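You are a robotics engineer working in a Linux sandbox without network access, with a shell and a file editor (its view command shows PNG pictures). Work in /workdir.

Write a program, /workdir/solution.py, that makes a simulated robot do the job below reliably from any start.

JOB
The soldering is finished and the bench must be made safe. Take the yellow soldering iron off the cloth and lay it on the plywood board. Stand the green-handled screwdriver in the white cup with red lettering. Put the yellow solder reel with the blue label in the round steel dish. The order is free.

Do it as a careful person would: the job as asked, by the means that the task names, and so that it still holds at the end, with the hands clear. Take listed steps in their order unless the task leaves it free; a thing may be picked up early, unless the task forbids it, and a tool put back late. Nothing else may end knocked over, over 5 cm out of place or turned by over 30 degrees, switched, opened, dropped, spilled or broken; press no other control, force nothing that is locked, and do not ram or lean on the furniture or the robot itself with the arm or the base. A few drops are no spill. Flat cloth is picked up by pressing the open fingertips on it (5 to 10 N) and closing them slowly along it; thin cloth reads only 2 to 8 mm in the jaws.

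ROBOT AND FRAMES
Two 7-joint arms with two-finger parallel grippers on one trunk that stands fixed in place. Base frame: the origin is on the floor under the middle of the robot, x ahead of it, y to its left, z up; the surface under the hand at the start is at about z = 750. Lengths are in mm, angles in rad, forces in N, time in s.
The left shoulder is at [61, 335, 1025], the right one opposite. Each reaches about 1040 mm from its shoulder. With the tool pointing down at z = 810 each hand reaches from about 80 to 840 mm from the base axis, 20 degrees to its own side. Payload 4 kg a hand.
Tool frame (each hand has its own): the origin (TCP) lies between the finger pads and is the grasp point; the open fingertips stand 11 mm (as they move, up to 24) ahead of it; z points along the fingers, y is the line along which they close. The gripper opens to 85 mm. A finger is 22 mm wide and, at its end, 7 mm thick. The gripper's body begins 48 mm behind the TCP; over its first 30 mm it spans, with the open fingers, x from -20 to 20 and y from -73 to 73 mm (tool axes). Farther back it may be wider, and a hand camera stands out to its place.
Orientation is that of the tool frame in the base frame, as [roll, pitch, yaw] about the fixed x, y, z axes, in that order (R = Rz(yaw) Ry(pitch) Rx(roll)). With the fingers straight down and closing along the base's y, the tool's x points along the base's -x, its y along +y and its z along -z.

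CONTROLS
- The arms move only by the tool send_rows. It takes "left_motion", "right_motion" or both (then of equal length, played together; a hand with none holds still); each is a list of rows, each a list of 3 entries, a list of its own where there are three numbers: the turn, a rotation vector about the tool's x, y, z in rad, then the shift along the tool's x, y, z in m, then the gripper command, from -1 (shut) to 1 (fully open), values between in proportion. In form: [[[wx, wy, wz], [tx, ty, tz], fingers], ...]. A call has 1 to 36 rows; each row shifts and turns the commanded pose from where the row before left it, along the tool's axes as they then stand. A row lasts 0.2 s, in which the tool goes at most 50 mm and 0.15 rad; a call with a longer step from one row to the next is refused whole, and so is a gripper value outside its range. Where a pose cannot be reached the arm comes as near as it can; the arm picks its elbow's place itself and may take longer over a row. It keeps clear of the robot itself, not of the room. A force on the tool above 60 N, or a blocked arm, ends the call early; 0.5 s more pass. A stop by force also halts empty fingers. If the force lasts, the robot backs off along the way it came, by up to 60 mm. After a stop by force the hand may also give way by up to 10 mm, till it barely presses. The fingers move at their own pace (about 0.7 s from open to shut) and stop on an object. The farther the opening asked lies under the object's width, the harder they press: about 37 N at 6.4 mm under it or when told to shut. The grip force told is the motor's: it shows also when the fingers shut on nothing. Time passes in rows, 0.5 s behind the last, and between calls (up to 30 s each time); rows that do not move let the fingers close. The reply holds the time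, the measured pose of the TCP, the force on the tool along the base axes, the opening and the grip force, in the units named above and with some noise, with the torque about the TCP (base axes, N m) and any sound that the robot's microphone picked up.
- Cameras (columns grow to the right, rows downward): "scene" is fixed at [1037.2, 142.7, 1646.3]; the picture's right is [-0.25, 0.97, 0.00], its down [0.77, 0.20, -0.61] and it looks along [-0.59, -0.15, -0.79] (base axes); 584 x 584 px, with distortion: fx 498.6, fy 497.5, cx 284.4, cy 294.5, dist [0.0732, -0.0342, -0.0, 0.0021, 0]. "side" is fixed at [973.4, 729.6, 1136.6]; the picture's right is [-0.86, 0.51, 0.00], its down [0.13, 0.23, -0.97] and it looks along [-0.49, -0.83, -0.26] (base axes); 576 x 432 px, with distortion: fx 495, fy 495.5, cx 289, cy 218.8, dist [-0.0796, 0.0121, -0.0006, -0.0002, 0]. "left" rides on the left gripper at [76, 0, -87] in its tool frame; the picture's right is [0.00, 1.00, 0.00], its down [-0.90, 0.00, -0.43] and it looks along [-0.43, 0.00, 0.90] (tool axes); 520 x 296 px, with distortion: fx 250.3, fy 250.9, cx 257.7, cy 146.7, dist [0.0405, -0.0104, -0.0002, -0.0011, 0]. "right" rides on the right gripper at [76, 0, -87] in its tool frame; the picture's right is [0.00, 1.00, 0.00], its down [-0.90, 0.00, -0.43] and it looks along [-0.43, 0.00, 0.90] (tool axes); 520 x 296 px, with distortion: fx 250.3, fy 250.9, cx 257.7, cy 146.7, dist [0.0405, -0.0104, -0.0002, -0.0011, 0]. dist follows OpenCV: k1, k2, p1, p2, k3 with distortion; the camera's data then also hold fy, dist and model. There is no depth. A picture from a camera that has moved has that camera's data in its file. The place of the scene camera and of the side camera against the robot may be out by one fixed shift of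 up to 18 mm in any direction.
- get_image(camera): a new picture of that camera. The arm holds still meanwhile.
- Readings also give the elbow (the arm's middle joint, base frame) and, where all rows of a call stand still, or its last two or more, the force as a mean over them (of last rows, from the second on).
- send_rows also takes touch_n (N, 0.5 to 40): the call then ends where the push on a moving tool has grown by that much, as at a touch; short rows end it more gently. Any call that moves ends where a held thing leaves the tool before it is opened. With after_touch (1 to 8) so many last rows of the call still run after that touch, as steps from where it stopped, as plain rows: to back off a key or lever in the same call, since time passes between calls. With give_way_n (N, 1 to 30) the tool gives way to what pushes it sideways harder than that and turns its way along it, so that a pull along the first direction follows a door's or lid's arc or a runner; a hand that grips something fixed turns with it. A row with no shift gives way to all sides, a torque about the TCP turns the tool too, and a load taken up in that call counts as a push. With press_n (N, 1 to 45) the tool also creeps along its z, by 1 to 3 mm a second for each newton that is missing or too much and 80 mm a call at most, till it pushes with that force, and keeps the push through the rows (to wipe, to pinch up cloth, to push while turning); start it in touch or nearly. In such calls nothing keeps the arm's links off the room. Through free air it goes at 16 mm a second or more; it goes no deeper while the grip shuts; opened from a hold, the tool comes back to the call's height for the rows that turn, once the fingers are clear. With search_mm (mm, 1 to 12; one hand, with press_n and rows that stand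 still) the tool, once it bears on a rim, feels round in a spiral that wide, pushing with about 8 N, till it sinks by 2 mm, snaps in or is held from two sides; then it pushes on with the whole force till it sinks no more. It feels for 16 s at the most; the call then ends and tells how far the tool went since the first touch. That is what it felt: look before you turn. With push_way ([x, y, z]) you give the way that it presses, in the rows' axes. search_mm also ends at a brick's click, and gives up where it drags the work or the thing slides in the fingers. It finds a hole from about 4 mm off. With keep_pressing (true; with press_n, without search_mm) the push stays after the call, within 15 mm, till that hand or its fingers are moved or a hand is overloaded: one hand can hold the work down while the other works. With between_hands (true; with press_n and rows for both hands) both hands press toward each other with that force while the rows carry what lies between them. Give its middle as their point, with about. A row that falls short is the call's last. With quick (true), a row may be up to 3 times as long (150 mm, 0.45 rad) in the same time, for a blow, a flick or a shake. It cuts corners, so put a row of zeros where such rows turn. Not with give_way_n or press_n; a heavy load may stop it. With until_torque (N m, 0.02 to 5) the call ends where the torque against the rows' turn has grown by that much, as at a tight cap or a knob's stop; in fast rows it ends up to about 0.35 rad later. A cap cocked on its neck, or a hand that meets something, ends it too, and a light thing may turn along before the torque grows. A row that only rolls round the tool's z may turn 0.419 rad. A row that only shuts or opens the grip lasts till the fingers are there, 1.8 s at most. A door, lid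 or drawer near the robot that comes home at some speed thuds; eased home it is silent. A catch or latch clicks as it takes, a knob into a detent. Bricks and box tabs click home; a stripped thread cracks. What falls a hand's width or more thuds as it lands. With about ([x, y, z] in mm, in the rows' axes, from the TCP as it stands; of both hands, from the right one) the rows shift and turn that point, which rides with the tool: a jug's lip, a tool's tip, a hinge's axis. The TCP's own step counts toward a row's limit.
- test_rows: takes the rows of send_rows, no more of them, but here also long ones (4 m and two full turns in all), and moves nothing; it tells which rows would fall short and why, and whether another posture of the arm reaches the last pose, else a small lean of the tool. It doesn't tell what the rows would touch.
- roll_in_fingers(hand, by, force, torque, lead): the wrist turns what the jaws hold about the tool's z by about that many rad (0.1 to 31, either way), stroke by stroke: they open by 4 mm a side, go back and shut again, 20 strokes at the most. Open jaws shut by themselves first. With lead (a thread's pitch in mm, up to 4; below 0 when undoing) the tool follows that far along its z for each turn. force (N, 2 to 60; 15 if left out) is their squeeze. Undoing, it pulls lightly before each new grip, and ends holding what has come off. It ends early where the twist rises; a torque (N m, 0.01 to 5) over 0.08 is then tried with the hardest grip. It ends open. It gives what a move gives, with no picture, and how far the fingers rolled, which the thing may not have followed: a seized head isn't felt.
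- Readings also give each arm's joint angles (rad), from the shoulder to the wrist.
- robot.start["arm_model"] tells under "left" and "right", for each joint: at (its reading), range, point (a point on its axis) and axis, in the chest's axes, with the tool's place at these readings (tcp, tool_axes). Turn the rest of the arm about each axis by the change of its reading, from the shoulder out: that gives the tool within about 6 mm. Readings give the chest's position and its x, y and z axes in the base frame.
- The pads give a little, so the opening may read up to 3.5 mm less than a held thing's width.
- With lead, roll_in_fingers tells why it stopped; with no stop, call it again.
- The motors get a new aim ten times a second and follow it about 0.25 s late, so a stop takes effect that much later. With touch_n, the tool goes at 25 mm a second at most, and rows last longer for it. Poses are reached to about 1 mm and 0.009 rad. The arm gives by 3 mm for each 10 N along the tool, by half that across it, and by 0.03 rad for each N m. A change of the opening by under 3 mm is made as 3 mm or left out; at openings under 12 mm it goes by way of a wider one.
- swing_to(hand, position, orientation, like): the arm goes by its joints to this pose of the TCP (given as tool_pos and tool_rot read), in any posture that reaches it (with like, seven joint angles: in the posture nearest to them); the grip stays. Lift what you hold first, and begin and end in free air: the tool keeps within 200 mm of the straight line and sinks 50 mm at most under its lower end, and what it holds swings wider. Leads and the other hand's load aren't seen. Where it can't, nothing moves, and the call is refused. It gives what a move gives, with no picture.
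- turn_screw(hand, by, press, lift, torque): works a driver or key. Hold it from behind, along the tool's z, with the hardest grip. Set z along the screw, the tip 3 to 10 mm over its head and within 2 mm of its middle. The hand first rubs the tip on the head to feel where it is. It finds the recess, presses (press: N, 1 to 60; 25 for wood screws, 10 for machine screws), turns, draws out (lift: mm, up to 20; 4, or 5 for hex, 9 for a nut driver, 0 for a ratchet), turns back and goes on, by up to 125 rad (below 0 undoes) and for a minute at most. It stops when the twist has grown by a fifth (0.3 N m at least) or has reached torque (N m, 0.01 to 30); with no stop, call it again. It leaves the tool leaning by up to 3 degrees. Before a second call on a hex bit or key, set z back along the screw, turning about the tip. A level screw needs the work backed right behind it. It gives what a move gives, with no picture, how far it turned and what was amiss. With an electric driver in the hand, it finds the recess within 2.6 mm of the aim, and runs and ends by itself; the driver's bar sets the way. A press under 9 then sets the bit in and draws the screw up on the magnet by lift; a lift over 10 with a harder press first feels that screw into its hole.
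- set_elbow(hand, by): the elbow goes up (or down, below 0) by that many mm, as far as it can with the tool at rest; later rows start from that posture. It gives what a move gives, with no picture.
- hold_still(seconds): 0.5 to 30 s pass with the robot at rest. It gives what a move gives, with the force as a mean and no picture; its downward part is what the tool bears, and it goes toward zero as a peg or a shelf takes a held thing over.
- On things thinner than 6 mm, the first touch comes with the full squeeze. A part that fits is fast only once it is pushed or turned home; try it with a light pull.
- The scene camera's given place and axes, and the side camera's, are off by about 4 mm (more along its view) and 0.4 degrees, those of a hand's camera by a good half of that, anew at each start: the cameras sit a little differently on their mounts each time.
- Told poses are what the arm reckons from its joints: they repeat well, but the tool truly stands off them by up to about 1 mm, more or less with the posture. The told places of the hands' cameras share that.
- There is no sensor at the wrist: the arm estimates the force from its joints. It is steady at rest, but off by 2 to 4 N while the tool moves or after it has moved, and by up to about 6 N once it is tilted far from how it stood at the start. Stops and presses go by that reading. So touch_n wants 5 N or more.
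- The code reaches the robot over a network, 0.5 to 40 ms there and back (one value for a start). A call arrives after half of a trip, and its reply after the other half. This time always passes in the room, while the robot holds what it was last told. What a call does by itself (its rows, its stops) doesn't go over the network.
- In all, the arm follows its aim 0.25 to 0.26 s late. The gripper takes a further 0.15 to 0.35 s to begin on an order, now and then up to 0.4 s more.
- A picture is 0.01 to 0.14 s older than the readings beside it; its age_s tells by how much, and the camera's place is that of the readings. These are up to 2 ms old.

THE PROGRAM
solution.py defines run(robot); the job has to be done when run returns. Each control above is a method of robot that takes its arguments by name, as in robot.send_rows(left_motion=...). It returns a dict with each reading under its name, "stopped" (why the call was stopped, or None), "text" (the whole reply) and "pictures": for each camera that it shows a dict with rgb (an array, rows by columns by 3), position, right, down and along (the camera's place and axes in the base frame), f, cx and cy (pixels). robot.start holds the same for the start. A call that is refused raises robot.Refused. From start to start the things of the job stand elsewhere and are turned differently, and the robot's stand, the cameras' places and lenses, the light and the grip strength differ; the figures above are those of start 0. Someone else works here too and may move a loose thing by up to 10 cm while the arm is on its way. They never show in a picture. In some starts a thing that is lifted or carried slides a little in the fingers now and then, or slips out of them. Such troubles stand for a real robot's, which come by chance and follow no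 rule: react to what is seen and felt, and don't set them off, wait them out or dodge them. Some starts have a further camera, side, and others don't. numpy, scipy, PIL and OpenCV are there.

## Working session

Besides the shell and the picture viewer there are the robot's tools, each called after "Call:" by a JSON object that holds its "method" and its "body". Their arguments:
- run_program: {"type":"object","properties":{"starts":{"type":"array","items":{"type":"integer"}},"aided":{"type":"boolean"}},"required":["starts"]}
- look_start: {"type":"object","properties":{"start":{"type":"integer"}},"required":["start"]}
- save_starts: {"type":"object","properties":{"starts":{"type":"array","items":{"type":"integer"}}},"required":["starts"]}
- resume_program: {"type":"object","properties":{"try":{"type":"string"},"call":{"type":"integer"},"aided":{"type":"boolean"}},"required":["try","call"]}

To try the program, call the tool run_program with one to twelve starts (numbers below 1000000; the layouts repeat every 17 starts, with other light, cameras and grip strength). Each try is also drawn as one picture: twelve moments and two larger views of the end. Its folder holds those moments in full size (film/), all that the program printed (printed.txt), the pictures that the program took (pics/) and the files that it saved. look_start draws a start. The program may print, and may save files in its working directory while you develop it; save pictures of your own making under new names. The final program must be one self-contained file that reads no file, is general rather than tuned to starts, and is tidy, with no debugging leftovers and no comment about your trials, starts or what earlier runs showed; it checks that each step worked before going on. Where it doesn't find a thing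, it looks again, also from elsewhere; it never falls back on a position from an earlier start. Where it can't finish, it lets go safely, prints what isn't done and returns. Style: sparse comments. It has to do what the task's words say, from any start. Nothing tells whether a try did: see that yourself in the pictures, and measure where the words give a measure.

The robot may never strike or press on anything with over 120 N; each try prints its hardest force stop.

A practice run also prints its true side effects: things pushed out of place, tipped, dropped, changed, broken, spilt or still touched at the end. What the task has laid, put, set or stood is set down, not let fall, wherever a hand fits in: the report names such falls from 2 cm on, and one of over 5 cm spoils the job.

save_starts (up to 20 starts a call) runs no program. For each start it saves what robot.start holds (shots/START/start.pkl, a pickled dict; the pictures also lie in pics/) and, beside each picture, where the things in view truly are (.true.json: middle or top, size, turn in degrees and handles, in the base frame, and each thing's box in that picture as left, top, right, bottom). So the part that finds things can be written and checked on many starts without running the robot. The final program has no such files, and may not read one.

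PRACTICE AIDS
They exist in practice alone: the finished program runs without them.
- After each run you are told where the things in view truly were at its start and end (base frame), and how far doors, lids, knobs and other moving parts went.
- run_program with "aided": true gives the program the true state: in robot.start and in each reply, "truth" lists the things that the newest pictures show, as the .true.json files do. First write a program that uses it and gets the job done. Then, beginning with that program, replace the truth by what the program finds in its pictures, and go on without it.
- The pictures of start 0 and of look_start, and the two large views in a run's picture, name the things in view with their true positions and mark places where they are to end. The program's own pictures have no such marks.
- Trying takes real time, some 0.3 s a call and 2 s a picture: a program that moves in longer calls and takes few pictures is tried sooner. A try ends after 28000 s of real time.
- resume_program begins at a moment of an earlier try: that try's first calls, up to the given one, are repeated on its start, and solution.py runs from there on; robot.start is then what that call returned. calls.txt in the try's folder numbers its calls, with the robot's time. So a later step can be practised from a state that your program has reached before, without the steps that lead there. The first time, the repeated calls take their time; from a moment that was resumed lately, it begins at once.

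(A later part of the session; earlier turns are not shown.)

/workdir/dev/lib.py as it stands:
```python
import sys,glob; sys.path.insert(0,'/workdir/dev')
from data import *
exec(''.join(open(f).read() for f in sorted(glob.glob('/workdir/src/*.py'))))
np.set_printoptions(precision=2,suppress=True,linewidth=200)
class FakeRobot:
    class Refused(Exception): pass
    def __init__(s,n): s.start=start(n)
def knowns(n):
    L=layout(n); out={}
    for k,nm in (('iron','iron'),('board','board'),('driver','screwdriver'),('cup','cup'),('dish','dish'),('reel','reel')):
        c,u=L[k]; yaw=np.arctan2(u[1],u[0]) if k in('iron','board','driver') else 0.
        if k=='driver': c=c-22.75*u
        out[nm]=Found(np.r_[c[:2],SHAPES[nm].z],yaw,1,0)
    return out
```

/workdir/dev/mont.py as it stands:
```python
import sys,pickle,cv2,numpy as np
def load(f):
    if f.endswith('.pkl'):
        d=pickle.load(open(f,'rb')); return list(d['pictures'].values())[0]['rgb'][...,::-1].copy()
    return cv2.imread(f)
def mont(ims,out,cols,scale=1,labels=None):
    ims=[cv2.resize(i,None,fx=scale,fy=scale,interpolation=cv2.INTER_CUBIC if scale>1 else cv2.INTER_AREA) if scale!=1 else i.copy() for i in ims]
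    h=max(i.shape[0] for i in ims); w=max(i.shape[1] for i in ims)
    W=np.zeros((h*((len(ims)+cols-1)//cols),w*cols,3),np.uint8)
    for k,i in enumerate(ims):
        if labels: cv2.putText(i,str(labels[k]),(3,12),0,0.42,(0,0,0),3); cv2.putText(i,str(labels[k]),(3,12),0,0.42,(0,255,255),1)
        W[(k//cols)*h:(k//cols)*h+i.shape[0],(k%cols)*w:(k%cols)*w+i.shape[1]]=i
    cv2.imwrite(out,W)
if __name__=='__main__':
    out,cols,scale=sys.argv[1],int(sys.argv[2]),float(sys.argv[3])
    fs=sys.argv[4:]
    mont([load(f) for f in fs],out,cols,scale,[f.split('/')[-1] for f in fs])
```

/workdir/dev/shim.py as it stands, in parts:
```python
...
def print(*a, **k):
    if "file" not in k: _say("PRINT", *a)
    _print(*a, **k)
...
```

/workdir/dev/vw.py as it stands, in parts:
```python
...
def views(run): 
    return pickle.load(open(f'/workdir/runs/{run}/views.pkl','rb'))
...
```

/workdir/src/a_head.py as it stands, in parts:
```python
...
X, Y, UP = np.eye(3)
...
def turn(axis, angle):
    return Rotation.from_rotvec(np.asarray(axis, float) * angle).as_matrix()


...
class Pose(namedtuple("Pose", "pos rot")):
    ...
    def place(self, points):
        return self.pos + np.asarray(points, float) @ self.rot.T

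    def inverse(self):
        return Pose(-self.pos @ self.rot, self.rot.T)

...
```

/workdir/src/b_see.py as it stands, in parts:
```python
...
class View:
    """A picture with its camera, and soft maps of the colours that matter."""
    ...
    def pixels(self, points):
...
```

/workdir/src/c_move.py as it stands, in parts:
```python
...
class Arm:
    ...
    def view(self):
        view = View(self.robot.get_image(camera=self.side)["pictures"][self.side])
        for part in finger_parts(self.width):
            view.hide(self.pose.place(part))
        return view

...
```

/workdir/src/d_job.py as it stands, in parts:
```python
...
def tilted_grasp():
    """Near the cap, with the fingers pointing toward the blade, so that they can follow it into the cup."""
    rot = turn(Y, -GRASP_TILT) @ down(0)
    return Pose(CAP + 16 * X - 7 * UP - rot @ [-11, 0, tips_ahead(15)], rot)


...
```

```bash
cd /workdir && ls runs/010_start3 runs/010_start3/film | head -40; cut -c1-260 runs/010_start3/log.txt | grep -n "==\|PRINT" ; cat runs/010_start3/printed.txt | head -30
```

```text
runs/010_start3:
calls.txt
film
film.png
log.txt
pics
printed.txt
solution.py
views.pkl

runs/010_start3/film:
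00_0s.png
01_29s.png
02_51s.png
03_77s.png
04_105s.png
05_125s.png
06_162s.png
07_194s.png
08_247s.png
09_310s.png
10_368s.png
11_441s.png
1:   0.0 == survey
5:  22.4 == -> survey 
6:  22.4 == locate cup
12:  28.8 == -> locate 
13:  28.8 == lay_iron
42:  78.7 == -> lay_iron 
43:  78.7 == iron_is_on_board
49:  84.0 == -> iron_is_on_board True
50:  84.0 == put_reel
85: 123.9 == -> put_reel 
86: 123.9 == reel_is_in_dish
92: 126.6 == -> reel_is_in_dish True
93: 126.6 == stand_screwdriver
134: 194.2 PRINT stand_screwdriver: it slipped out of the fingers
135: 194.2 == back_off
138: 197.4 == -> back_off 
139: 197.4 == -> stand_screwdriver 
140: 197.4 == screwdriver_is_in_cup
152: 230.1 == -> screwdriver_is_in_cup False
153: 230.1 == stand_screwdriver
179: 268.6 PRINT stand_screwdriver: the hand met something on its way
180: 268.6 == back_off
186: 285.6 == -> back_off 
187: 285.6 == -> stand_screwdriver 
188: 285.6 == screwdriver_is_in_cup
189: 285.6 == -> screwdriver_is_in_cup False
190: 285.6 == stand_screwdriver
208: 313.4 PRINT stand_screwdriver: it slipped out of the fingers
209: 313.4 == back_off
212: 316.8 == -> back_off 
213: 316.8 == -> stand_screwdriver 
214: 316.8 == screwdriver_is_in_cup
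226: 349.3 == -> screwdriver_is_in_cup False
227: 349.3 == stand_screwdriver
246: 383.6 PRINT stand_screwdriver: it slipped out of the fingers
247: 383.6 == back_off
250: 386.9 == -> back_off 
251: 386.9 == -> stand_screwdriver 
252: 386.9 == screwdriver_is_in_cup
253: 386.9 == -> screwdriver_is_in_cup False
254: 386.9 == stand_screwdriver
287: 434.9 == -> stand_screwdriver 
288: 434.9 == screwdriver_is_in_cup
291: 434.9 == -> screwdriver_is_in_cup True
292: 434.9 == park
296: 440.8 == -> park 
297: 440.8 PRINT All three things are in their places.
stand_screwdriver: it slipped out of the fingers
stand_screwdriver: the hand met something on its way
stand_screwdriver: it slipped out of the fingers
stand_screwdriver: it slipped out of the fingers
All three things are in their places.
```

```bash
cd /workdir && sed -n 93,297p runs/010_start3/log.txt | sed 's/ q [-0-9. ]*//' | cut -c1-200
```

```text
 126.6 == stand_screwdriver
 129.7 #61 send_rows right 12  [ 239.4 -217.1 1023.3] F [-0.3  0.9 -0.4] w 85.1
 129.7    see 62 cup [ 262.6 -217.4]@0 s1.00 g-0.4 (0.0s)
 129.7    see fixed screwdriver [333.4 -94.3]@69 s0.90 g1.0 [730.8 114.5]@32 s0.38 g-0.6 [963.7 -52.5]@171 s0.23 g-2.3 (0.4s)
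 129.7    see 4 screwdriver [337.1 -92.4]@74 s0.87 g1.1 [202.5  83.2]@87 s0.12 g1.5 (0.3s)
 129.7    see 5 screwdriver [341.5 -85.4]@74 s0.78 g-0.4 [ 651.6 -487.4]@-20 s0.23 g-0.6 (0.3s)
 132.7 #63 send_rows right 7  [309.7 -94.6 923.9] F [-1.  -0.1  0.4] w 85.1
 132.7    see 64 screwdriver [338.1 -86.4]@73 s0.97 g-0.7 (0.1s)
 133.9 #65 send_rows right 2  [309.7 -95.2 965.3] F [-0.3  1.5 -1.1] w 85.1
 137.0 #66 swing_to right 0  [ 329.2 -480.7 1110.2] F [-0.6  0.4 -0.4] w 85.1
 141.3 #67 send_rows left 19  [338.  -86.5 884.4] F [0.9 1.2 0.1] w 84.7
 142.8 #68 send_rows left 1  [338.  -86.5 884.6] F [0.7 1.4 0. ] w 35.9
 142.8    see 69 screwdriver [338.8 -87. ]@73 s1.00 g0.1 (0.1s)
 146.1 #70 send_rows left 13 {'touch_n': 8} [338.7 -86.5 819.2] F [1.6 1.2 0.4] w 35.9
 146.1    see 71 screwdriver [338.6 -87.9]@73 s1.00 g0.2 (0.1s)
 147.3 #72 send_rows left 3 {'touch_n': 8} [338.5 -87.8 807. ] F [ 0.9 -1.3  0.7] w 35.9
 151.5 #73 send_rows left 21 {'touch_n': 6} [338.6 -88.8 772.9] F [0.1 0.6 1.4] w 36.3stopped in row 18 (left hand): the force on the tool changed by as much as was asked; the 
 151.5    see 74 screwdriver [338.  -88.9]@73 s1.00 g0.2 (0.0s)
 153.3 #75 send_rows left 1  [338.2 -88.8 774.3] F [-0.3  1.8  2.4] w 14.1
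 154.8 #76 send_rows left 5  [338.5 -88.2 808.3] F [ 1.2  0.7 -2.1] w 14.1
 161.5 #77 send_rows left 31  [408.5 -86.3 804.8] F [ 1.  -0.2  0.4] w 14.1
 163.9 #78 set_elbow left 0 {'by': 101.61606356184643} [408.7 -86.4 805.2] F [ 1.5  1.  -0.5] w 14.1
 167.7 #79 send_rows left 20 {'touch_n': 6} [408.4 -86.2 774.5] F [ 1.3 -0.5  1.5] w 14.1stopped in row 16 (left hand): the force on the tool changed by as much as was asked; the 
 168.8 #80 send_rows left 1  [408.3 -86.2 774.5] F [ 1.5 -0.5  0.7] w 28.5
 170.9 #81 send_rows left 8  [408.7 -86.6 874.6] F [ 1.1  1.  -1. ] w 28.5
 172.6 #82 send_rows left 1  [408.4 -87.1 874.2] F [ 0.7 -0.1  0. ] w 85.1
 174.0 #83 send_rows left 4  [421.  -65.1 925.1] F [ 0.2 -0.7  0.6] w 85.1
 174.0 #84 TRUE screwdriver[396, -110, 756]@-120t9
 174.0    see 84 screwdriver [407.8 -90.5]@-120 s1.00 g-0.1 (0.1s)
 176.2 #85 send_rows left 8  [444.8 -25.4 871.6] F [1.5 0.  0.7] w 85.1
 177.7 #86 set_elbow left 0 {'by': 27.58731115606497} [444.5 -25.2 871.7] F [ 1.5 -0.2 -1.1] w 85.1
 179.1 #87 send_rows left 1  [444.5 -25.2 871.7] F [ 1.6 -0.3 -1. ] w 36.3
 179.1    see 88 screwdriver [406.4 -92.5]@-120 s0.99 g-0.0 (0.1s)
 182.5 #89 send_rows left 14 {'touch_n': 8} [426.8 -56.3 815.7] F [1.1 0.  0.9] w 36.3
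 182.5    see 90 screwdriver [406.7 -91.6]@-120 s1.00 g-0.1 (0.0s)
 183.7 #91 send_rows left 3 {'touch_n': 8} [424.5 -60.6 805.1] F [2.7 1.  0.3] w 36.3
 187.9 #92 send_rows left 21 {'touch_n': 6} [416.6 -75.7 775.3] F [1.7 0.6 0.9] w 36.3stopped in row 19 (left hand): the force on the tool changed by as much as was asked; the 
 187.9    see 93 screwdriver [406.9 -90.7]@-121 s1.00 g-0.1 (0.1s)
 189.3 #94 send_rows left 1  [417.2 -75.3 776.5] F [ 0.6 -0.2  1.5] w 14.1
 190.8 #95 send_rows left 5  [416.3 -74.7 810.3] F [ 0.   0.7 -1.7] w 14.1
 194.2 #96 send_rows left 28  [ 364.8 -132.   900.5] F [1.7 0.2 0.7] w 0.0stopped in row 15 (left hand): the held thing left the tool; the commanded pose is now the
 194.2 PRINT stand_screwdriver: it slipped out of the fingers
 194.2 == back_off
 195.3 #97 send_rows left 1  [ 364.9 -132.   900.4] F [ 1.5 -1.   0.9] w 10.0
 197.4 #98 send_rows left 8  [411.8 -90.9 979.8] F [ 1.3 -1.4 -0.5] w 10.0
 197.4 == -> back_off 
 197.4 == -> stand_screwdriver 
 197.4 == screwdriver_is_in_cup
 197.4 #99 TRUE screwdriver[323, 31, 756]@94t100
 197.4    see 99 cup [ 260.8 -221.7]@-0 s0.81 g-1.0 (0.1s)
 199.3 #100 send_rows left 1  [411.4 -91.2 979.3] F [ 2.2 -1.2 -0.6] w 84.7
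 201.6 #101 send_rows left 9  [ 241.3 -206.2 1022.5] F [ 1.2  0.7 -0.6] w 84.7
 201.6    see 102 cup [ 265.3 -219.6]@0 s0.96 g0.6 (0.1s)
 207.1 #103 swing_to left 0  [ 329.6  480.2 1109.8] F [ 1.7 -0.4 -0.2] w 84.7
 213.8 #104 send_rows right 31  [ 275.1 -237.4 1022.8] F [-0.5 -0.6  0.7] w 85.1
 213.8    see 105 cup [ 261.1 -218.7]@0 s1.00 g-0.6 (0.0s)
 222.6 #106 swing_to right 0  [ 329.8 -479.4 1109.9] F [-0.5  1.6  0.3] w 85.1
 230.1 #107 send_rows left 35  [ 283.2 -205.4 1023.3] F [1.5 0.4 0.5] w 84.7
 230.1    see 108 cup [ 261.9 -219.9]@0 s0.95 g0.5 (0.0s)
 230.1 == -> screwdriver_is_in_cup False
 230.1 == stand_screwdriver
 231.3 #109 send_rows left 3  [ 283.6 -204.9 1023.7] F [ 1.7  0.4 -0.1] w 84.7
 231.3    see 110 cup [ 262.  -219.6]@0 s0.95 g0.5 (0.0s)
 233.0 #111 send_rows left 6  [ 377.8 -134.9  924.5] F [ 1.9 -0.2  0.6] w 84.7
 234.5 #112 set_elbow left 0 {'by': 28.332694438628323} [ 377.8 -135.4  924.4] F [ 0.8  0.9 -0.3] w 84.7
 234.5    see 113 screwdriver [324.   -7.2]@96 s0.52 g0.1 (0.0s)
 236.3 #114 send_rows left 6  [344.    5.1 925.3] F [ 1.9  0.4 -0.1] w 84.7
 236.3    see 115 screwdriver [323.4   5.4]@95 s0.98 g-0.4 (0.0s)
 244.1 #116 send_rows left 36  [330.7 -65.5 912.7] F [ 1.8  0.9 -1.4] w 84.7
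 245.6 #117 send_rows left 5  [330.2 -69.  871.5] F [1.4 0.2 0.1] w 84.7
 247.0 #118 send_rows left 1  [330.1 -69.1 871.6] F [1.  0.2 0. ] w 36.3
 247.0    see 119 screwdriver [324.7   8.9]@95 s0.99 g-0.3 (0.0s)
 250.3 #120 send_rows left 14 {'touch_n': 8} [328.4 -34.  815.9] F [ 0.  -1.4  0. ] w 36.3
 250.3    see 121 screwdriver [324.7   8.2]@95 s1.00 g-0.0 (0.0s)
 251.5 #122 send_rows left 3 {'touch_n': 8} [327.4 -27.  804.8] F [ 0.9  0.5 -0.5] w 36.3
 255.5 #123 send_rows left 20 {'touch_n': 6} [326.4 -10.2 775.5] F [ 0.8  0.8 -0.3] w 35.9stopped in row 18 (left hand): the force on the tool changed by as much as was asked; the 
 255.5    see 124 screwdriver [324.6   7.2]@95 s1.00 g0.1 (0.0s)
 256.9 #125 send_rows left 1  [326.6 -10.6 776.4] F [ 1.  -0.2  2.8] w 14.1
 258.4 #126 send_rows left 5  [326.3 -11.1 811.1] F [ 1.3  0.1 -0.5] w 14.1
 263.4 #127 send_rows left 22  [ 316.8 -186.5  981.9] F [ 2.3  0.3 -0.4] w 13.7
 263.4 #128 TRUE screwdriver[292, -202, 936]@-147t87
 263.4    see 128 cup [ 264.8 -217. ]@0 s0.78 g0.1 (0.0s)
 264.9 #129 send_rows left 5  [ 254.5 -222.9  981.5] F [ 3.9 -0.6  0.4] w 13.7
 264.9 #130 TRUE screwdriver[229, -238, 935]@-150t87
 264.9    see 130 cup [ 263.8 -217.4]@0 s0.99 g0.0 (0.0s)
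 268.6 #131 send_rows left 16 {'touch_n': 8} [ 253.1 -223.5  916.7] F [2.1 0.1 0. ] w 13.7stopped in row 15 (left hand): the force on the tool changed by as much as was asked; the 
 268.6 PRINT stand_screwdriver: the hand met something on its way
 268.6 == back_off
 276.3 #132 send_rows left 36  [326.4 -10.4 882.9] F [2.5 0.9 0.1] w 13.7
 278.2 #133 send_rows left 7  [326.  -10.2 817.5] F [1.2 1.  0.5] w 13.7
 282.6 #134 send_rows left 26 {'touch_n': 6} [326.9 -11.2 781. ] F [1.2 1.3 2.8] w 13.7stopped in row 19 (left hand): the force on the tool changed by as much as was asked; the 
 283.5 #135 send_rows left 1  [326.9 -11.1 780.9] F [1.2 1.3 1.8] w 24.4
 285.6 #136 send_rows left 8  [331.4 -61.  867.6] F [ 0.3 -0.4 -1.3] w 24.4
 285.6 == -> back_off 
 285.6 == -> stand_screwdriver 
 285.6 == screwdriver_is_in_cup
 285.6 == -> screwdriver_is_in_cup False
 285.6 == stand_screwdriver
 287.2 #137 send_rows left 1  [331.3 -61.1 867.5] F [ 0.1 -0.6 -0.8] w 85.1
 290.9 #138 send_rows left 16  [ 241.4 -229.3 1022.6] F [ 1.2  1.5 -0.2] w 85.1
 290.9 #139 TRUE screwdriver[323, 33, 756]@95t99 cup[269, -217, 803]@-73t0
 290.9    see 139 cup [ 270.9 -216.8]@0 s0.97 g0.7 (0.0s)
 293.3 #140 send_rows left 9  [303.5  -4.1 924.7] F [ 1.6  0.3 -0.2] w 85.1
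 293.3    see 141 screwdriver [326.4   8.1]@96 s1.00 g-0.1 (0.0s)
 297.1 #142 send_rows left 16  [334.2 -66.7 871.8] F [ 1.5 -0.7  0.2] w 85.1
 298.4 #143 send_rows left 1  [334.1 -66.5 871.9] F [ 1.5 -0.6  0.1] w 35.9
 298.4    see 144 screwdriver [324.6  10.9]@96 s1.00 g-0.3 (0.0s)
 301.8 #145 send_rows left 14 {'touch_n': 8} [329.  -31.7 816.2] F [0.8 0.3 0.4] w 35.9
 301.8    see 146 screwdriver [324.7   9.9]@96 s1.00 g-0.0 (0.0s)
 303.0 #147 send_rows left 3 {'touch_n': 8} [328.1 -26.  804.3] F [ 0.9 -1.1  0.2] w 35.9
 307.1 #148 send_rows left 20 {'touch_n': 6} [326.   -9.2 775.6] F [0.9 0.5 1.3] w 35.9stopped in row 18 (left hand): the force on the tool changed by as much as was asked; the 
 307.1    see 149 screwdriver [324.9   9.2]@96 s1.00 g0.1 (0.0s)
 308.4 #150 send_rows left 1  [326.5  -9.4 776.6] F [1.5 0.2 2.4] w 14.4
 310.0 #151 send_rows left 5  [326.5  -9.4 811.5] F [ 1.1 -0.4 -1.5] w 14.4
 313.4 #152 send_rows left 22  [ 326.4 -134.5  932.6] F [1.2 1.3 0.1] w 0.0stopped in row 16 (left hand): the held thing left the tool; the commanded pose is now the
 313.4 PRINT stand_screwdriver: it slipped out of the fingers
 313.4 == back_off
 314.7 #153 send_rows left 1  [ 326.1 -134.5  932.6] F [1.1 0.9 0. ] w 10.0
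 316.8 #154 send_rows left 8  [ 377.1 -120.1 1018.5] F [ 0.9  0.6 -0.9] w 10.0
 316.8 == -> back_off 
 316.8 == -> stand_screwdriver 
 316.8 == screwdriver_is_in_cup
 316.8 #155 TRUE screwdriver[351, -105, 756]@56t26
 316.8    see 155 cup [ 268.9 -217.5]@-0 s0.86 g-1.3 (0.0s)
 318.6 #156 send_rows left 1  [ 376.7 -120.4 1018.4] F [ 1.2  0.8 -0.5] w 85.1
 321.0 #157 send_rows left 9  [ 249.6 -228.7 1022.4] F [ 1.2  0.4 -0.1] w 85.1
 321.0    see 158 cup [ 271.1 -216.9]@0 s0.93 g0.7 (0.0s)
 326.3 #159 swing_to left 0  [ 329.9  480.2 1110.5] F [ 2.3 -0.7 -1.1] w 85.1
 333.1 #160 send_rows right 31  [ 283.6 -238.6 1023.3] F [-1.1 -0.2  0.3] w 85.1
 333.1    see 161 cup [ 267.3 -217.6]@0 s1.00 g-0.4 (0.0s)
 341.8 #162 swing_to right 0  [ 330.1 -480.1 1109.9] F [-0.1  1.3  0.7] w 85.1
 349.3 #163 send_rows left 35  [ 288.6 -204.2 1020.7] F [ 0.4  0.3 -0.7] w 85.1
 349.3    see 164 cup [ 268.1 -218.5]@0 s0.93 g0.5 (0.0s)
 349.3 == -> screwdriver_is_in_cup False
 349.3 == stand_screwdriver
 350.5 #165 send_rows left 3  [ 291.9 -205.1 1022.9] F [ 0.2  0.8 -1.3] w 85.1
 350.5    see 166 cup [ 268.2 -218.4]@0 s0.90 g0.6 (0.0s)
 352.3 #167 send_rows left 6  [ 338.  -122.2  924.1] F [ 1.3  1.1 -1.8] w 85.1
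 353.9 #168 set_elbow left 0 {'by': 32.5772196791429} [ 337.7 -122.3  924.7] F [ 1.   1.3 -0.7] w 85.1
 353.9    see 169 screwdriver [ 336.5 -125.7]@56 s1.00 g-0.3 (0.0s)
 355.1 #170 send_rows left 2  [ 338.1 -122.3  964.8] F [ 1.8  0.7 -0.6] w 85.1
 363.0 #171 swing_to left 0  [ 329.7  480.1 1110. ] F [ 2.3 -0.3 -1.2] w 85.1
 368.5 #172 send_rows right 25  [360.3 -93.  881. ] F [-1.1  0.9  2.4] w 85.1
 369.8 #173 send_rows right 1  [360.3 -93.  880.9] F [-1.3  0.8  1.8] w 35.9
 369.8    see 174 screwdriver [ 334.7 -126.4]@56 s0.99 g-0.5 (0.0s)
 373.0 #175 send_rows right 13 {'touch_n': 8} [ 345.6 -109.5  819.5] F [0.  0.6 0.7] w 35.9
 373.0    see 176 screwdriver [ 335.  -126.3]@55 s0.95 g-0.6 (0.0s)
 374.2 #177 send_rows right 3 {'touch_n': 8} [ 344.7 -112.2  807.4] F [0.2 0.7 2.1] w 35.9
 378.1 #178 send_rows right 21 {'touch_n': 6} [ 338.5 -120.9  775.2] F [-1.1  0.7  2.9] w 35.9stopped in row 17 (right hand): the force on the tool changed by as much as was asked; the
 378.1    see 179 screwdriver [ 335.  -126.3]@55 s0.93 g-0.9 (0.0s)
 379.7 #180 send_rows right 1  [ 338.9 -120.1  776.5] F [-1.3  0.9  5.2] w 14.1
 381.2 #181 send_rows right 5  [ 338.9 -120.6  810.7] F [-0.3  1.4  0.5] w 14.1
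 383.6 #182 send_rows right 9  [378.3 -62.8 805.8] F [-0.4  0.4  1.4] w 0.0stopped in row 9 (right hand): the held thing left the tool; the commanded pose is now the
 383.6 PRINT stand_screwdriver: it slipped out of the fingers
 383.6 == back_off
 384.8 #183 send_rows right 1  [378.2 -62.8 805.9] F [-0.4  0.5  1.5] w 10.0
 386.9 #184 send_rows right 8  [406.3 -52.5 901.7] F [-1.5 -0.1  0.6] w 10.0
 386.9 == -> back_off 
 386.9 == -> stand_screwdriver 
 386.9 == screwdriver_is_in_cup
 386.9 == -> screwdriver_is_in_cup False
 386.9 == stand_screwdriver
 388.4 #185 send_rows right 1  [406.3 -52.5 901.4] F [-1.5 -0.1  0.5] w 85.1
 390.8 #186 send_rows right 9  [ 247.4 -231.1 1022.7] F [-1.3  0.4  0.2] w 85.1
 390.8 #187 TRUE screwdriver[404, -56, 756]@24t43
 390.8    see 187 cup [ 268.3 -216.7]@0 s1.00 g-0.5 (0.0s)
 392.9 #188 send_rows right 8  [351.2 -76.5 924.6] F [-0.3  0.6  1. ] w 85.1
 392.9    see 189 screwdriver [379.9 -65.9]@24 s0.93 g-1.0 (0.0s)
 393.9 #190 send_rows right 2  [350.9 -76.7 966.1] F [-0.2  0.1 -1.6] w 85.1
 396.8 #191 swing_to right 0  [ 329.7 -479.9 1110.5] F [ 0.   1.1 -0.2] w 85.1
 401.1 #192 send_rows left 19  [311.4 -96.6 872. ] F [1.2 1.2 0.6] w 85.1
 402.8 #193 send_rows left 1  [310.8 -97.1 872. ] F [ 1.   1.3 -0.1] w 35.9
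 402.8    see 194 screwdriver [385.4 -65.5]@25 s0.99 g-0.3 (0.0s)
 406.2 #195 send_rows left 14 {'touch_n': 8} [348.  -82.5 814.7] F [-0.7  0.8  0.7] w 35.9
 406.2    see 196 screwdriver [384.3 -66.2]@24 s1.00 g-0.1 (0.0s)
 407.4 #197 send_rows left 3 {'touch_n': 8} [351.8 -81.2 804.9] F [ 0.4  1.6 -0.1] w 35.9
 411.8 #198 send_rows left 21 {'touch_n': 6} [368.6 -74.1 775.5] F [1.2 1.7 0.1] w 35.9stopped in row 19 (left hand): the force on the tool changed by as much as was asked; the 
 411.8    see 199 screwdriver [383.3 -66.1]@24 s1.00 g-0.0 (0.0s)
 413.2 #200 send_rows left 1  [368.3 -74.  776.7] F [0.3 3.2 2.1] w 14.1
 414.7 #201 send_rows left 5  [368.1 -74.4 810.2] F [ 0.9  1.  -1.7] w 14.1
 418.2 #202 send_rows left 15  [ 324.4 -182.9  981.1] F [ 1.5 -1.2  0.7] w 14.1
 420.6 #203 set_elbow left 0 {'by': 96.19938651957204} [ 323.2 -183.2  980.4] F [ 2.4 -0.9  1.6] w 14.1
 420.6 #204 TRUE screwdriver[313, -189, 938]@32t83
 420.6    see 204 cup [ 270.9 -215.9]@0 s0.75 g0.1 (0.0s)
 422.2 #205 send_rows left 5  [ 261.8 -221.8  980.8] F [2.1 0.4 0.2] w 14.1
 422.2 #206 TRUE screwdriver[252, -228, 938]@32t83
 422.2    see 206 cup [ 270.8 -216. ]@0 s1.00 g0.1 (0.0s)
 426.0 #207 send_rows left 16 {'touch_n': 8} [ 261.  -220.4  900.4] F [ 2.4 -1.5  1.7] w 14.1
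 426.0 #208 TRUE screwdriver[253, -226, 857]@29t82
 426.0    see 208 cup [ 270.5 -216.6]@0 s0.65 g-0.4 (0.0s)
 427.4 #209 send_rows left 4 {'touch_n': 8} [ 261.  -221.7  880.7] F [ 2.6 -1.1  1.8] w 14.1
 431.5 #210 send_rows left 22 {'touch_n': 6} [ 260.8 -222.6  852.2] F [ 1.7 -1.4  1.8] w 14.1stopped in row 18 (left hand): the force on the tool changed by as much as was asked; the 
 432.6 #211 send_rows left 1  [ 260.8 -222.6  852.1] F [ 2.1 -1.3  1.3] w 21.5
 434.9 #212 send_rows left 8  [ 325.4 -184.2  919.8] F [ 1.2 -1.9 -0.5] w 21.5
 434.9 == -> stand_screwdriver 
 434.9 == screwdriver_is_in_cup
 434.9 #213 TRUE screwdriver[270, -219, 795]@27t57
 434.9    see 213 cup [ 270.4 -216.9]@-0 s0.62 g-0.2 (0.1s)
 434.9 == -> screwdriver_is_in_cup True
 434.9 == park
 435.9 #214 send_rows left 2  [ 324.6 -184.8  964.7] F [ 1.4 -0.6  0.2] w 21.5
 439.3 #215 swing_to left 0  [ 329.9  480.3 1110.2] F [1.8 0.5 0.2] w 21.5
 440.8 #216 send_rows left 1  [ 329.9  480.2 1110.2] F [1.7 0.8 0.2] w 85.1
 440.8 == -> park 
 440.8 PRINT All three things are in their places.
```

```bash
cd /workdir && grep -n "PRINT" -B14 runs/010_start0/log.txt | sed 's/ q [-0-9. ]*//' | cut -c1-200; cat dev/vw.py
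```

```text
59-  90.6    see 35 reel [309.6 197.7]@0 s0.89 g-0.2 (0.1s)
60-  91.6 #36 send_rows left 1  [285.1 206.1 965.3] F [ 1.1  0.9 -3.1] w 85.3
61-  95.4 #37 swing_to left 0  [ 329.5  479.8 1109.7] F [0.2 1.1 0.6] w 85.3
62- 100.0 #38 send_rows right 20  [308.8 198.1 895.1] F [ 1.1  1.  -0.8] w 85.3
63- 101.1 #39 send_rows right 1  [309.2 198.  895.3] F [ 1.4  0.6 -0.3] w 76.3
64- 101.1    see 40 reel [309.3 195.5]@0 s0.90 g-0.8 (0.1s)
65- 104.4 #41 send_rows right 13 {'touch_n': 8} [309.5 195.  831.8] F [ 2.  -0.4  1.5] w 76.3
66- 104.4    see 42 reel [309.8 195. ]@0 s0.90 g-0.8 (0.1s)
67- 105.7 #43 send_rows right 3 {'touch_n': 8} [309.7 194.9 817.7] F [0.8 0.5 1.8] w 76.3
68- 107.7 #44 send_rows right 7 {'touch_n': 8} [309.1 194.6 786.5] F [1.2 1.5 0.7] w 76.3
69- 107.7    see 45 reel [310.4 194.4]@0 s0.89 g-1.0 (0.1s)
70- 109.7 #46 send_rows right 1  [309.9 194.9 788.2] F [ 0.3 -0.1  3.1] w 51.1
71- 111.2 #47 send_rows right 5  [309.2 194.9 822.4] F [ 0.8  0.8 -3. ] w 51.1
72- 112.8 #48 send_rows right 6  [345.  144.7 832.2] F [ 0.   1.8 -1.1] w 40.3stopped in row 6 (right hand): the held thing left the tool; the commanded pose is now the
73: 112.8 PRINT put_reel: stopped in row 6 (right hand): the held thing left the tool; the commanded pose is now the measured one
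--
121- 148.5    see 5 screwdriver [ 495.1 -171.3]@152 s0.95 g0.2 [ 718.8 -542.2]@-17 s0.45 g0.0 (0.2s)
122- 151.2 #78 send_rows right 7  [ 473.6 -159.6  924.9] F [-0.9  0.9 -0.3] w 85.3
123- 151.2    see 79 screwdriver [ 491.9 -168.3]@149 s0.99 g-0.5 (0.0s)
124- 158.3 #80 send_rows right 32  [ 555.5 -207.1  872. ] F [2.6 2.7 0. ] w 85.3
125- 160.7 #81 set_elbow right 0 {'by': 74.84955281240559} [ 555.4 -206.7  872.5] F [ 2.3  2.  -2. ] w 85.3
126- 162.2 #82 send_rows right 1  [ 555.4 -206.8  872.5] F [ 2.3  2.1 -2. ] w 36.4
127- 162.2    see 83 screwdriver [ 491.8 -170.7]@149 s0.99 g-0.7 (0.0s)
128- 165.5 #84 send_rows right 13 {'touch_n': 8} [ 527.2 -193.1  814.9] F [3.  1.6 0.2] w 36.4
129- 165.5    see 85 screwdriver [ 492.3 -170.5]@149 s0.98 g-0.5 (0.1s)
130- 166.7 #86 send_rows right 3 {'touch_n': 8} [ 522.2 -188.7  804.1] F [ 1.9  1.6 -1.5] w 36.4
131- 170.8 #87 send_rows right 20 {'touch_n': 6} [ 508.9 -180.3  775.2] F [ 1.4 -0.2 -0.4] w 36.4stopped in row 17 (right hand): the force on the tool changed by as much as was asked; the
132- 170.8    see 88 screwdriver [ 492.4 -170.6]@149 s1.00 g-0.5 (0.1s)
133- 172.7 #89 send_rows right 1  [ 509.1 -180.9  776.5] F [0.9 1.5 0.7] w 14.4
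134- 174.2 #90 send_rows right 5  [ 509.1 -180.6  811.1] F [ 2.3  1.7 -3. ] w 0.0stopped in row 5 (right hand): the held thing left the tool; the commanded pose is now the
135: 174.2 PRINT stand_screwdriver: it slipped out of the fingers
--
169- 214.9 #114 send_rows right 5 {'touch_n': 8} [ 348.3 -118.6  882.8] F [-2.7 -0.5  4.1] w 14.4
170- 218.5 #115 send_rows right 22 {'touch_n': 6} [ 347.8 -118.3  856.5] F [-2.1 -0.9  1.6] w 14.4stopped in row 15 (right hand): the force on the tool changed by as much as was asked; the
171- 219.7 #116 send_rows right 1  [ 347.6 -117.4  856.3] F [-0.7 -1.7  2.2] w 21.6
172- 221.8 #117 send_rows right 8  [310.1 -52.6 923.1] F [-2.5 -0.5  1.3] w 21.6
173- 221.8 == -> stand_screwdriver 
174- 221.8 == screwdriver_is_in_cup
175- 221.8 #118 TRUE screwdriver[353, -128, 808]@109t74
176- 221.8    see 118 cup [ 342.3 -109.4]@0 s0.93 g0.1 (0.0s)
177- 221.8 == -> screwdriver_is_in_cup True
178- 221.8 == park
179- 222.8 #119 send_rows right 2  [310.1 -53.1 965.5] F [-3.8  0.8  0. ] w 21.6
180- 228.3 #120 swing_to right 0  [ 329.9 -480.2 1109.8] F [ 0.5  2.5 -2.1] w 21.6
181- 229.8 #121 send_rows right 1  [ 329.8 -480.3 1110. ] F [ 0.4  2.5 -2.1] w 85.3
182- 229.8 == -> park 
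183: 229.8 PRINT All three things are in their places.
import sys; sys.path.insert(0,'/workdir/dev')
from lib import *
from mont import mont
def views(run): 
    return pickle.load(open(f'/workdir/runs/{run}/views.pkl','rb'))
def mkview(v):
    w=View(v['pic'])
    for part in finger_parts(v['width']): w.hide(Pose(v['pos'],v['rot']).place(part))
    return w
def draw(v,colour=None,fits=True):
    w=mkview(v); im=v['pic']['rgb'][...,::-1].copy()
    if colour: im=cv2.cvtColor((w.maps[colour]*255).astype(np.uint8),cv2.COLOR_GRAY2BGR)
    cs,_=cv2.findContours(1-w.seen,cv2.RETR_LIST,cv2.CHAIN_APPROX_NONE); cv2.drawContours(im,cs,-1,(255,0,255),1)
    if fits:
      for name,near,within,z,out in v['asks']:
        for pos,yaw,sc,gr in out[:1]:
            pts,_=SHAPES[name].outline(w,pos[None,:2],yaw,pos[2])
            for p in w.pixels(np.c_[pts[0],np.full(len(pts[0]),pos[2])]): cv2.circle(im,tuple(int(round(a)) for a in p),1,(255,255,0),-1)
    return im
if __name__=='__main__':
    run=sys.argv[1]; ns=[int(a) for a in sys.argv[2:]]
    V=[v for v in views(run) if not ns or v['n'] in ns]
    mont([draw(v) for v in V],'viz/v.png',3,1,[v['n'] for v in V])
```

```bash
cd /workdir && python3 dev/vw.py 010_start3 124 128 130 204 206 208 && python3 - <<'E'
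import sys; sys.path.insert(0,'/workdir/dev')
from vw import *
np.set_printoptions(precision=2,suppress=True)
for v in views('010_start3'):
    if v['n'] in (124,128,130,204,206,208):
        t=[t for t in v['truth'] if t['name']=='green screwdriver']
        if t:
            t=t[0]; P=Pose(v['pos'],v['rot']).inverse()
            print(v['n'], P.place(t['centre']), t)
E
```

```text
124 [25.85  0.1  37.7 ] {'name': 'green screwdriver', 'centre': [323.0, 31.0, 756.0], 'size': [112.0, 16.0, 16.0], 'yaw': 94.0, 'tilt': 100, 'foot_top_z': [745.0, 767.0]}
128 [14.21  0.53 52.53] {'name': 'green screwdriver', 'centre': [292.0, -202.0, 936.0], 'size': [112.0, 16.0, 16.0], 'yaw': -147.0, 'tilt': 87, 'foot_top_z': [879.0, 992.0]}
130 [14.53  0.4  53.19] {'name': 'green screwdriver', 'centre': [229.0, -238.0, 935.0], 'size': [112.0, 16.0, 16.0], 'yaw': -150.0, 'tilt': 87, 'foot_top_z': [879.0, 992.0]}
204 [23.41 -0.52 37.25] {'name': 'green screwdriver', 'centre': [313.0, -189.0, 938.0], 'size': [112.0, 16.0, 16.0], 'yaw': 32.0, 'tilt': 83, 'foot_top_z': [881.0, 995.0]}
206 [23.73  0.03 37.46] {'name': 'green screwdriver', 'centre': [252.0, -228.0, 938.0], 'size': [112.0, 16.0, 16.0], 'yaw': 32.0, 'tilt': 83, 'foot_top_z': [881.0, 995.0]}
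208 [25.5   0.38 36.45] {'name': 'green screwdriver', 'centre': [253.0, -226.0, 857.0], 'size': [112.0, 16.0, 16.0], 'yaw': 29.0, 'tilt': 82, 'foot_top_z': [800.0, 914.0]}
```

View /workdir/viz/v.png

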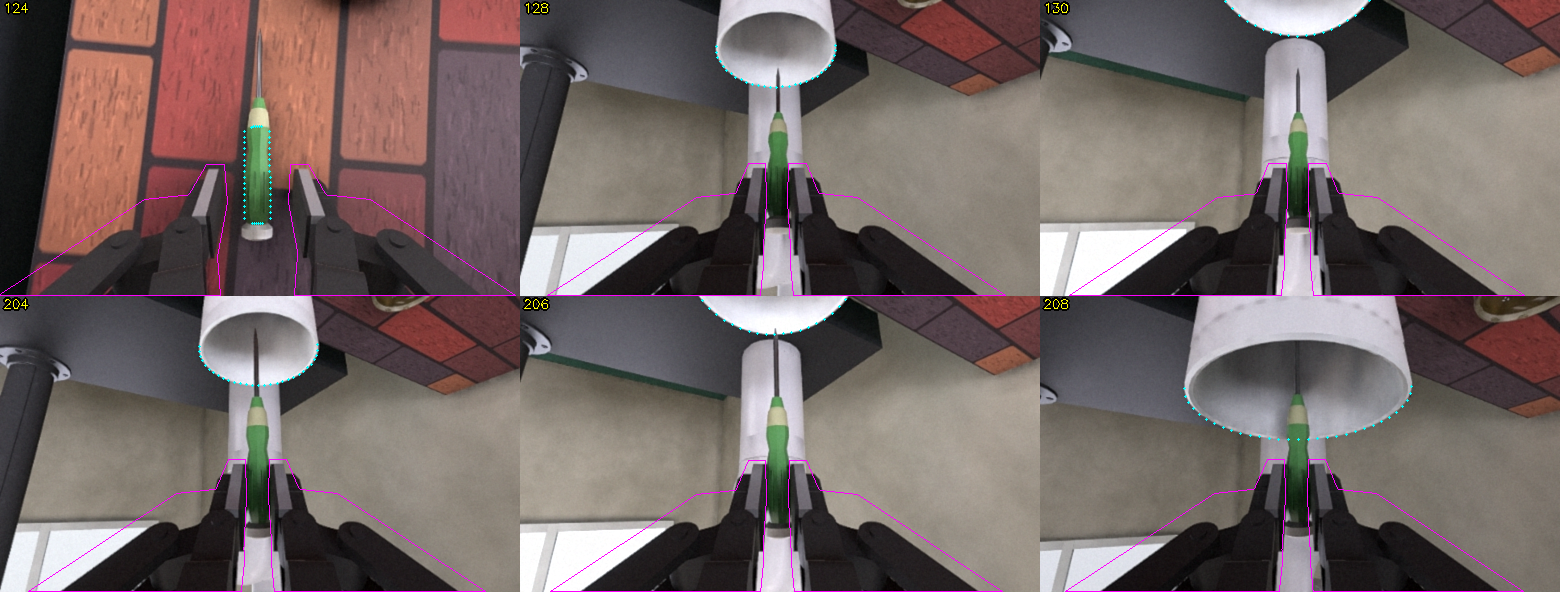

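```bash
cd /workdir && python3 - <<'E'
import sys; sys.path.insert(0,'/workdir/dev')
from vw import *
np.set_printoptions(precision=2,suppress=True)
ims=[]
for run,ns in (('010_start3',(71,74,124,149,199)),('010_start0',(88,))):
  for v in views(run):
    if v['n'] in ns:
        w=View(v['pic']); pos,yaw,sc,gr=v['asks'][0][4][0]
        s=np.arange(-45,90,0.125); t=np.arange(-12,12,0.125)
        F=Pose(pos,turn(UP,yaw)); P=F.place(np.stack(list(np.meshgrid(s,t))+[np.zeros((len(t),len(s)))],-1))
        uv=w.pixels(P).astype(np.float32)
        im=cv2.remap(v['pic']['rgb'][...,::-1].copy(),uv,None,cv2.INTER_CUBIC)
        for x in range(-40,90,10): cv2.line(im,(int((x+45)*8),0),(int((x+45)*8),14),(0,255,255),1); cv2.putText(im,str(x),(int((x+45)*8)+2,14),0,0.4,(0,255,255))
        ims.append(im)
cv2.imwrite('viz/prof.png',np.vstack(ims[:4]))
E
ls runs; grep -c . /dev/null; for r in runs/00[6-9]* runs/01*; do [ -f $r/log.txt ] && echo $r $(grep -c "left the tool" $r/log.txt) $(grep "PRINT" $r/log.txt | cut -c14-70 | tr '\n' '|'); done
```

```text
002_start0
003_start0
004_start0
005_start0
006_start0
008_start1
008_start10
008_start12
008_start13
008_start15
008_start16
008_start2
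008_start3
008_start4
008_start5
008_start6
008_start7
009_start1
010_start0
010_start3
0
runs/009_start1 1 lay_iron: the iron has moved|lay_iron: the iron has moved|lay_iron: it slipped out of the fingers|lay_iron: the iron has moved|put_reel: the reel has moved|put_reel: the dish was not found|
runs/010_start0 3 put_reel: stopped in row 6 (right hand): the held thing l|stand_screwdriver: it slipped out of the fingers|All three things are in their places.|
runs/010_start3 3 stand_screwdriver: it slipped out of the fingers|stand_screwdriver: the hand met something on its way|stand_screwdriver: it slipped out of the fingers|stand_screwdriver: it slipped out of the fingers|All three things are in their places.|
```

View /workdir/viz/prof.png

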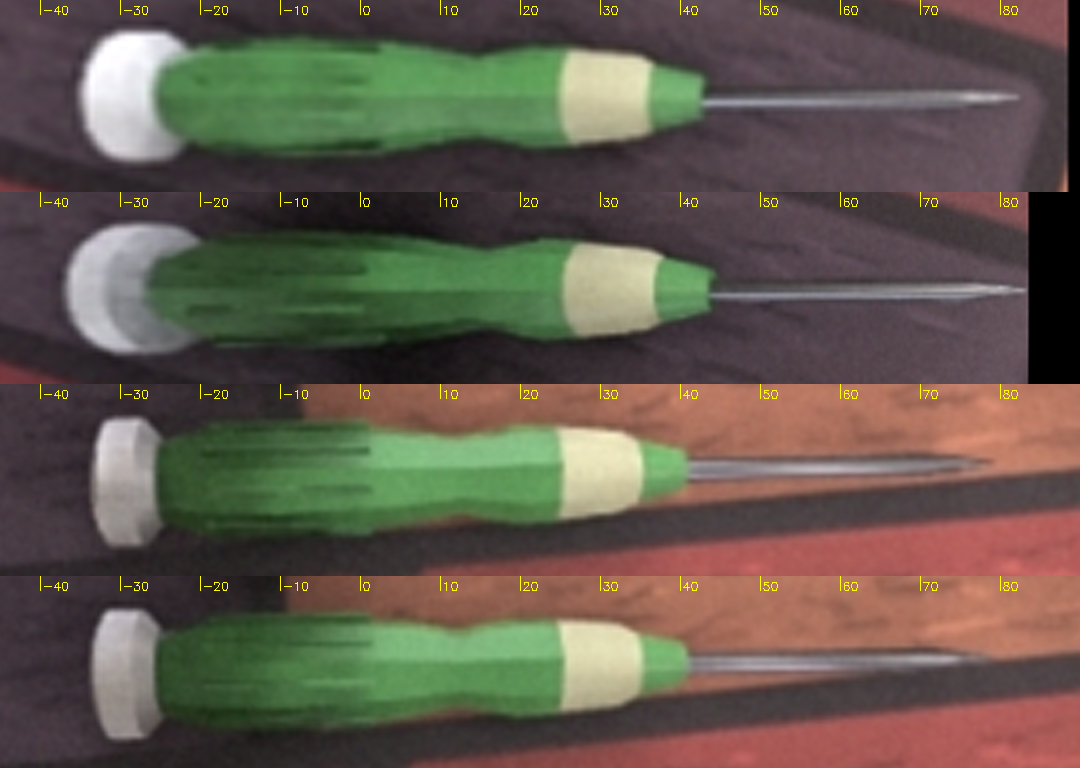

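```bash
cd /workdir && cat > dev/inhand.py <<'E'
import sys; sys.path.insert(0,'/workdir/dev')
from vw import *
np.set_printoptions(precision=1,suppress=True)
PROFILE = ((-25, -18, 2, 13, 22, 25, 35, 41), (5.5, 7, 7, 5.4, 6.2, 6, 4.5, 2.8))
def hang(view, hand, in_hand, blade=0.0):
    rad=lambda s: np.interp(s,*PROFILE)
    probes=[(s+d,0,rad(s),sign*np.sign(d)*w) for s,sign,w in ((-25,1,1),(25,-1,1),(35,1,1),(41,-1,1)) for d in (-2.5,-1.5,-0.5,0.5,1.5,2.5)]
    probes+=[(s,side*(rad(s)+d),0,-np.sign(d)*0.5) for s in (5,9,13,17,21,24,38) for side in (1,-1) for d in (-0.8,0.8)]
    probes=np.array(probes)
    pinch=np.array([-13.,0,0])
    best=[]
    shifts=np.array([(x,0,z) for x in np.arange(-20,20.1,0.5) for z in np.arange(-14,5,1.0)])
    for pivot in np.radians(np.arange(-20,61,2)):
        R=turn(Y,pivot)
        local=(probes[:,:3]-pinch)@R.T+pinch
        P=(hand@in_hand).place(local[None]+shifts[:,None])
        g=cv2.remap(view.maps['green'],view.pixels(P).astype(np.float32),None,cv2.INTER_LINEAR)
        sc=g@probes[:,3]/np.maximum(probes[:,3],0).sum()
        j=sc.argmax(); best.append((sc[j],pivot,shifts[j],in_hand@Pose(shifts[j]+pinch-R@pinch,R)))
    return max(best,key=lambda b:b[0])
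if __name__=='__main__':
  for run in sys.argv[1:]:
    for v in views(run):
        if 10<v['width']<17 and v['pos'][2]>790:
            w=View(v['pic']); hand=Pose(v['pos'],v['rot'])
            sc,pv,sh,ih=hang(w,hand,tilted_grasp().inverse())
            t=[t for t in v['truth'] or [] if t['name']=='green screwdriver']
            F=hand@ih
            print(run,v['n'],f'{sc:.2f} piv {np.degrees(pv):.0f}',sh,'centre',F.place(23*X),'elev',round(np.degrees(np.arcsin(-F.rot[2,0]))),'yaw',round(np.degrees(np.arctan2(-F.rot[1,0],-F.rot[0,0]))),'|',t and (t[0]['centre'],t[0]['tilt'],t[0]['yaw']))
E
python3 dev/inhand.py 010_start0 010_start3
```

```text
010_start0 109 0.72 piv -4 [  3.5   0.  -14. ] centre [320.4 -70.9 931. ] elev 74 yaw -61 | ([315.0, -61.0, 935.0], 81, 116.0)
010_start0 111 0.75 piv -8 [  3.5   0.  -14. ] centre [ 357.3 -136.1  932.3] elev 70 yaw -61 | ([353.0, -127.0, 936.0], 80, 116.0)
010_start0 113 0.73 piv -8 [  4.   0. -14.] centre [ 357.2 -134.7  852.3] elev 70 yaw -61 | ([352.0, -126.0, 856.0], 80, 117.0)
010_start3 128 0.67 piv 20 [ -1.5   0.  -12. ] centre [ 287.  -204.3  934.2] elev 82 yaw 35 | ([292.0, -202.0, 936.0], 87, -147.0)
010_start3 130 0.75 piv 20 [ -1.5   0.  -12. ] centre [ 224.3 -240.2  933.9] elev 82 yaw 30 | ([229.0, -238.0, 935.0], 87, -150.0)
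010_start3 204 0.81 piv 0 [-3.  0. -4.] centre [ 310.7 -191.   936.4] elev 78 yaw -153 | ([313.0, -189.0, 938.0], 83, 32.0)
010_start3 206 0.79 piv -6 [ -1.   0. -14.] centre [ 244.4 -232.4  933.7] elev 71 yaw -152 | ([252.0, -228.0, 938.0], 83, 32.0)
010_start3 208 0.72 piv -6 [-1.5  0.  -9. ] centre [ 247.7 -228.7  854.9] elev 72 yaw -152 | ([253.0, -226.0, 857.0], 82, 29.0)
```

```bash
cd /workdir && python3 - <<'E'
import sys; sys.path.insert(0,'/workdir/dev')
from vw import *
ims=[]
for run,ns in (('010_start3',(128,130,204,206,208)),('010_start0',(109,111))):
  for v in views(run):
    if v['n'] in ns:
        w=View(v['pic'])
        a=v['pic']['rgb'][10:270,235:280,::-1]; g=cv2.cvtColor((w.maps['green'][10:270,235:280]*255).astype(np.uint8),cv2.COLOR_GRAY2BGR)
        ims.append(cv2.resize(np.hstack([a,g]),None,fx=2.4,fy=2.4,interpolation=cv2.INTER_CUBIC))
cv2.imwrite('viz/prof.png',np.hstack(ims))
E
```

```text
(no output)
```

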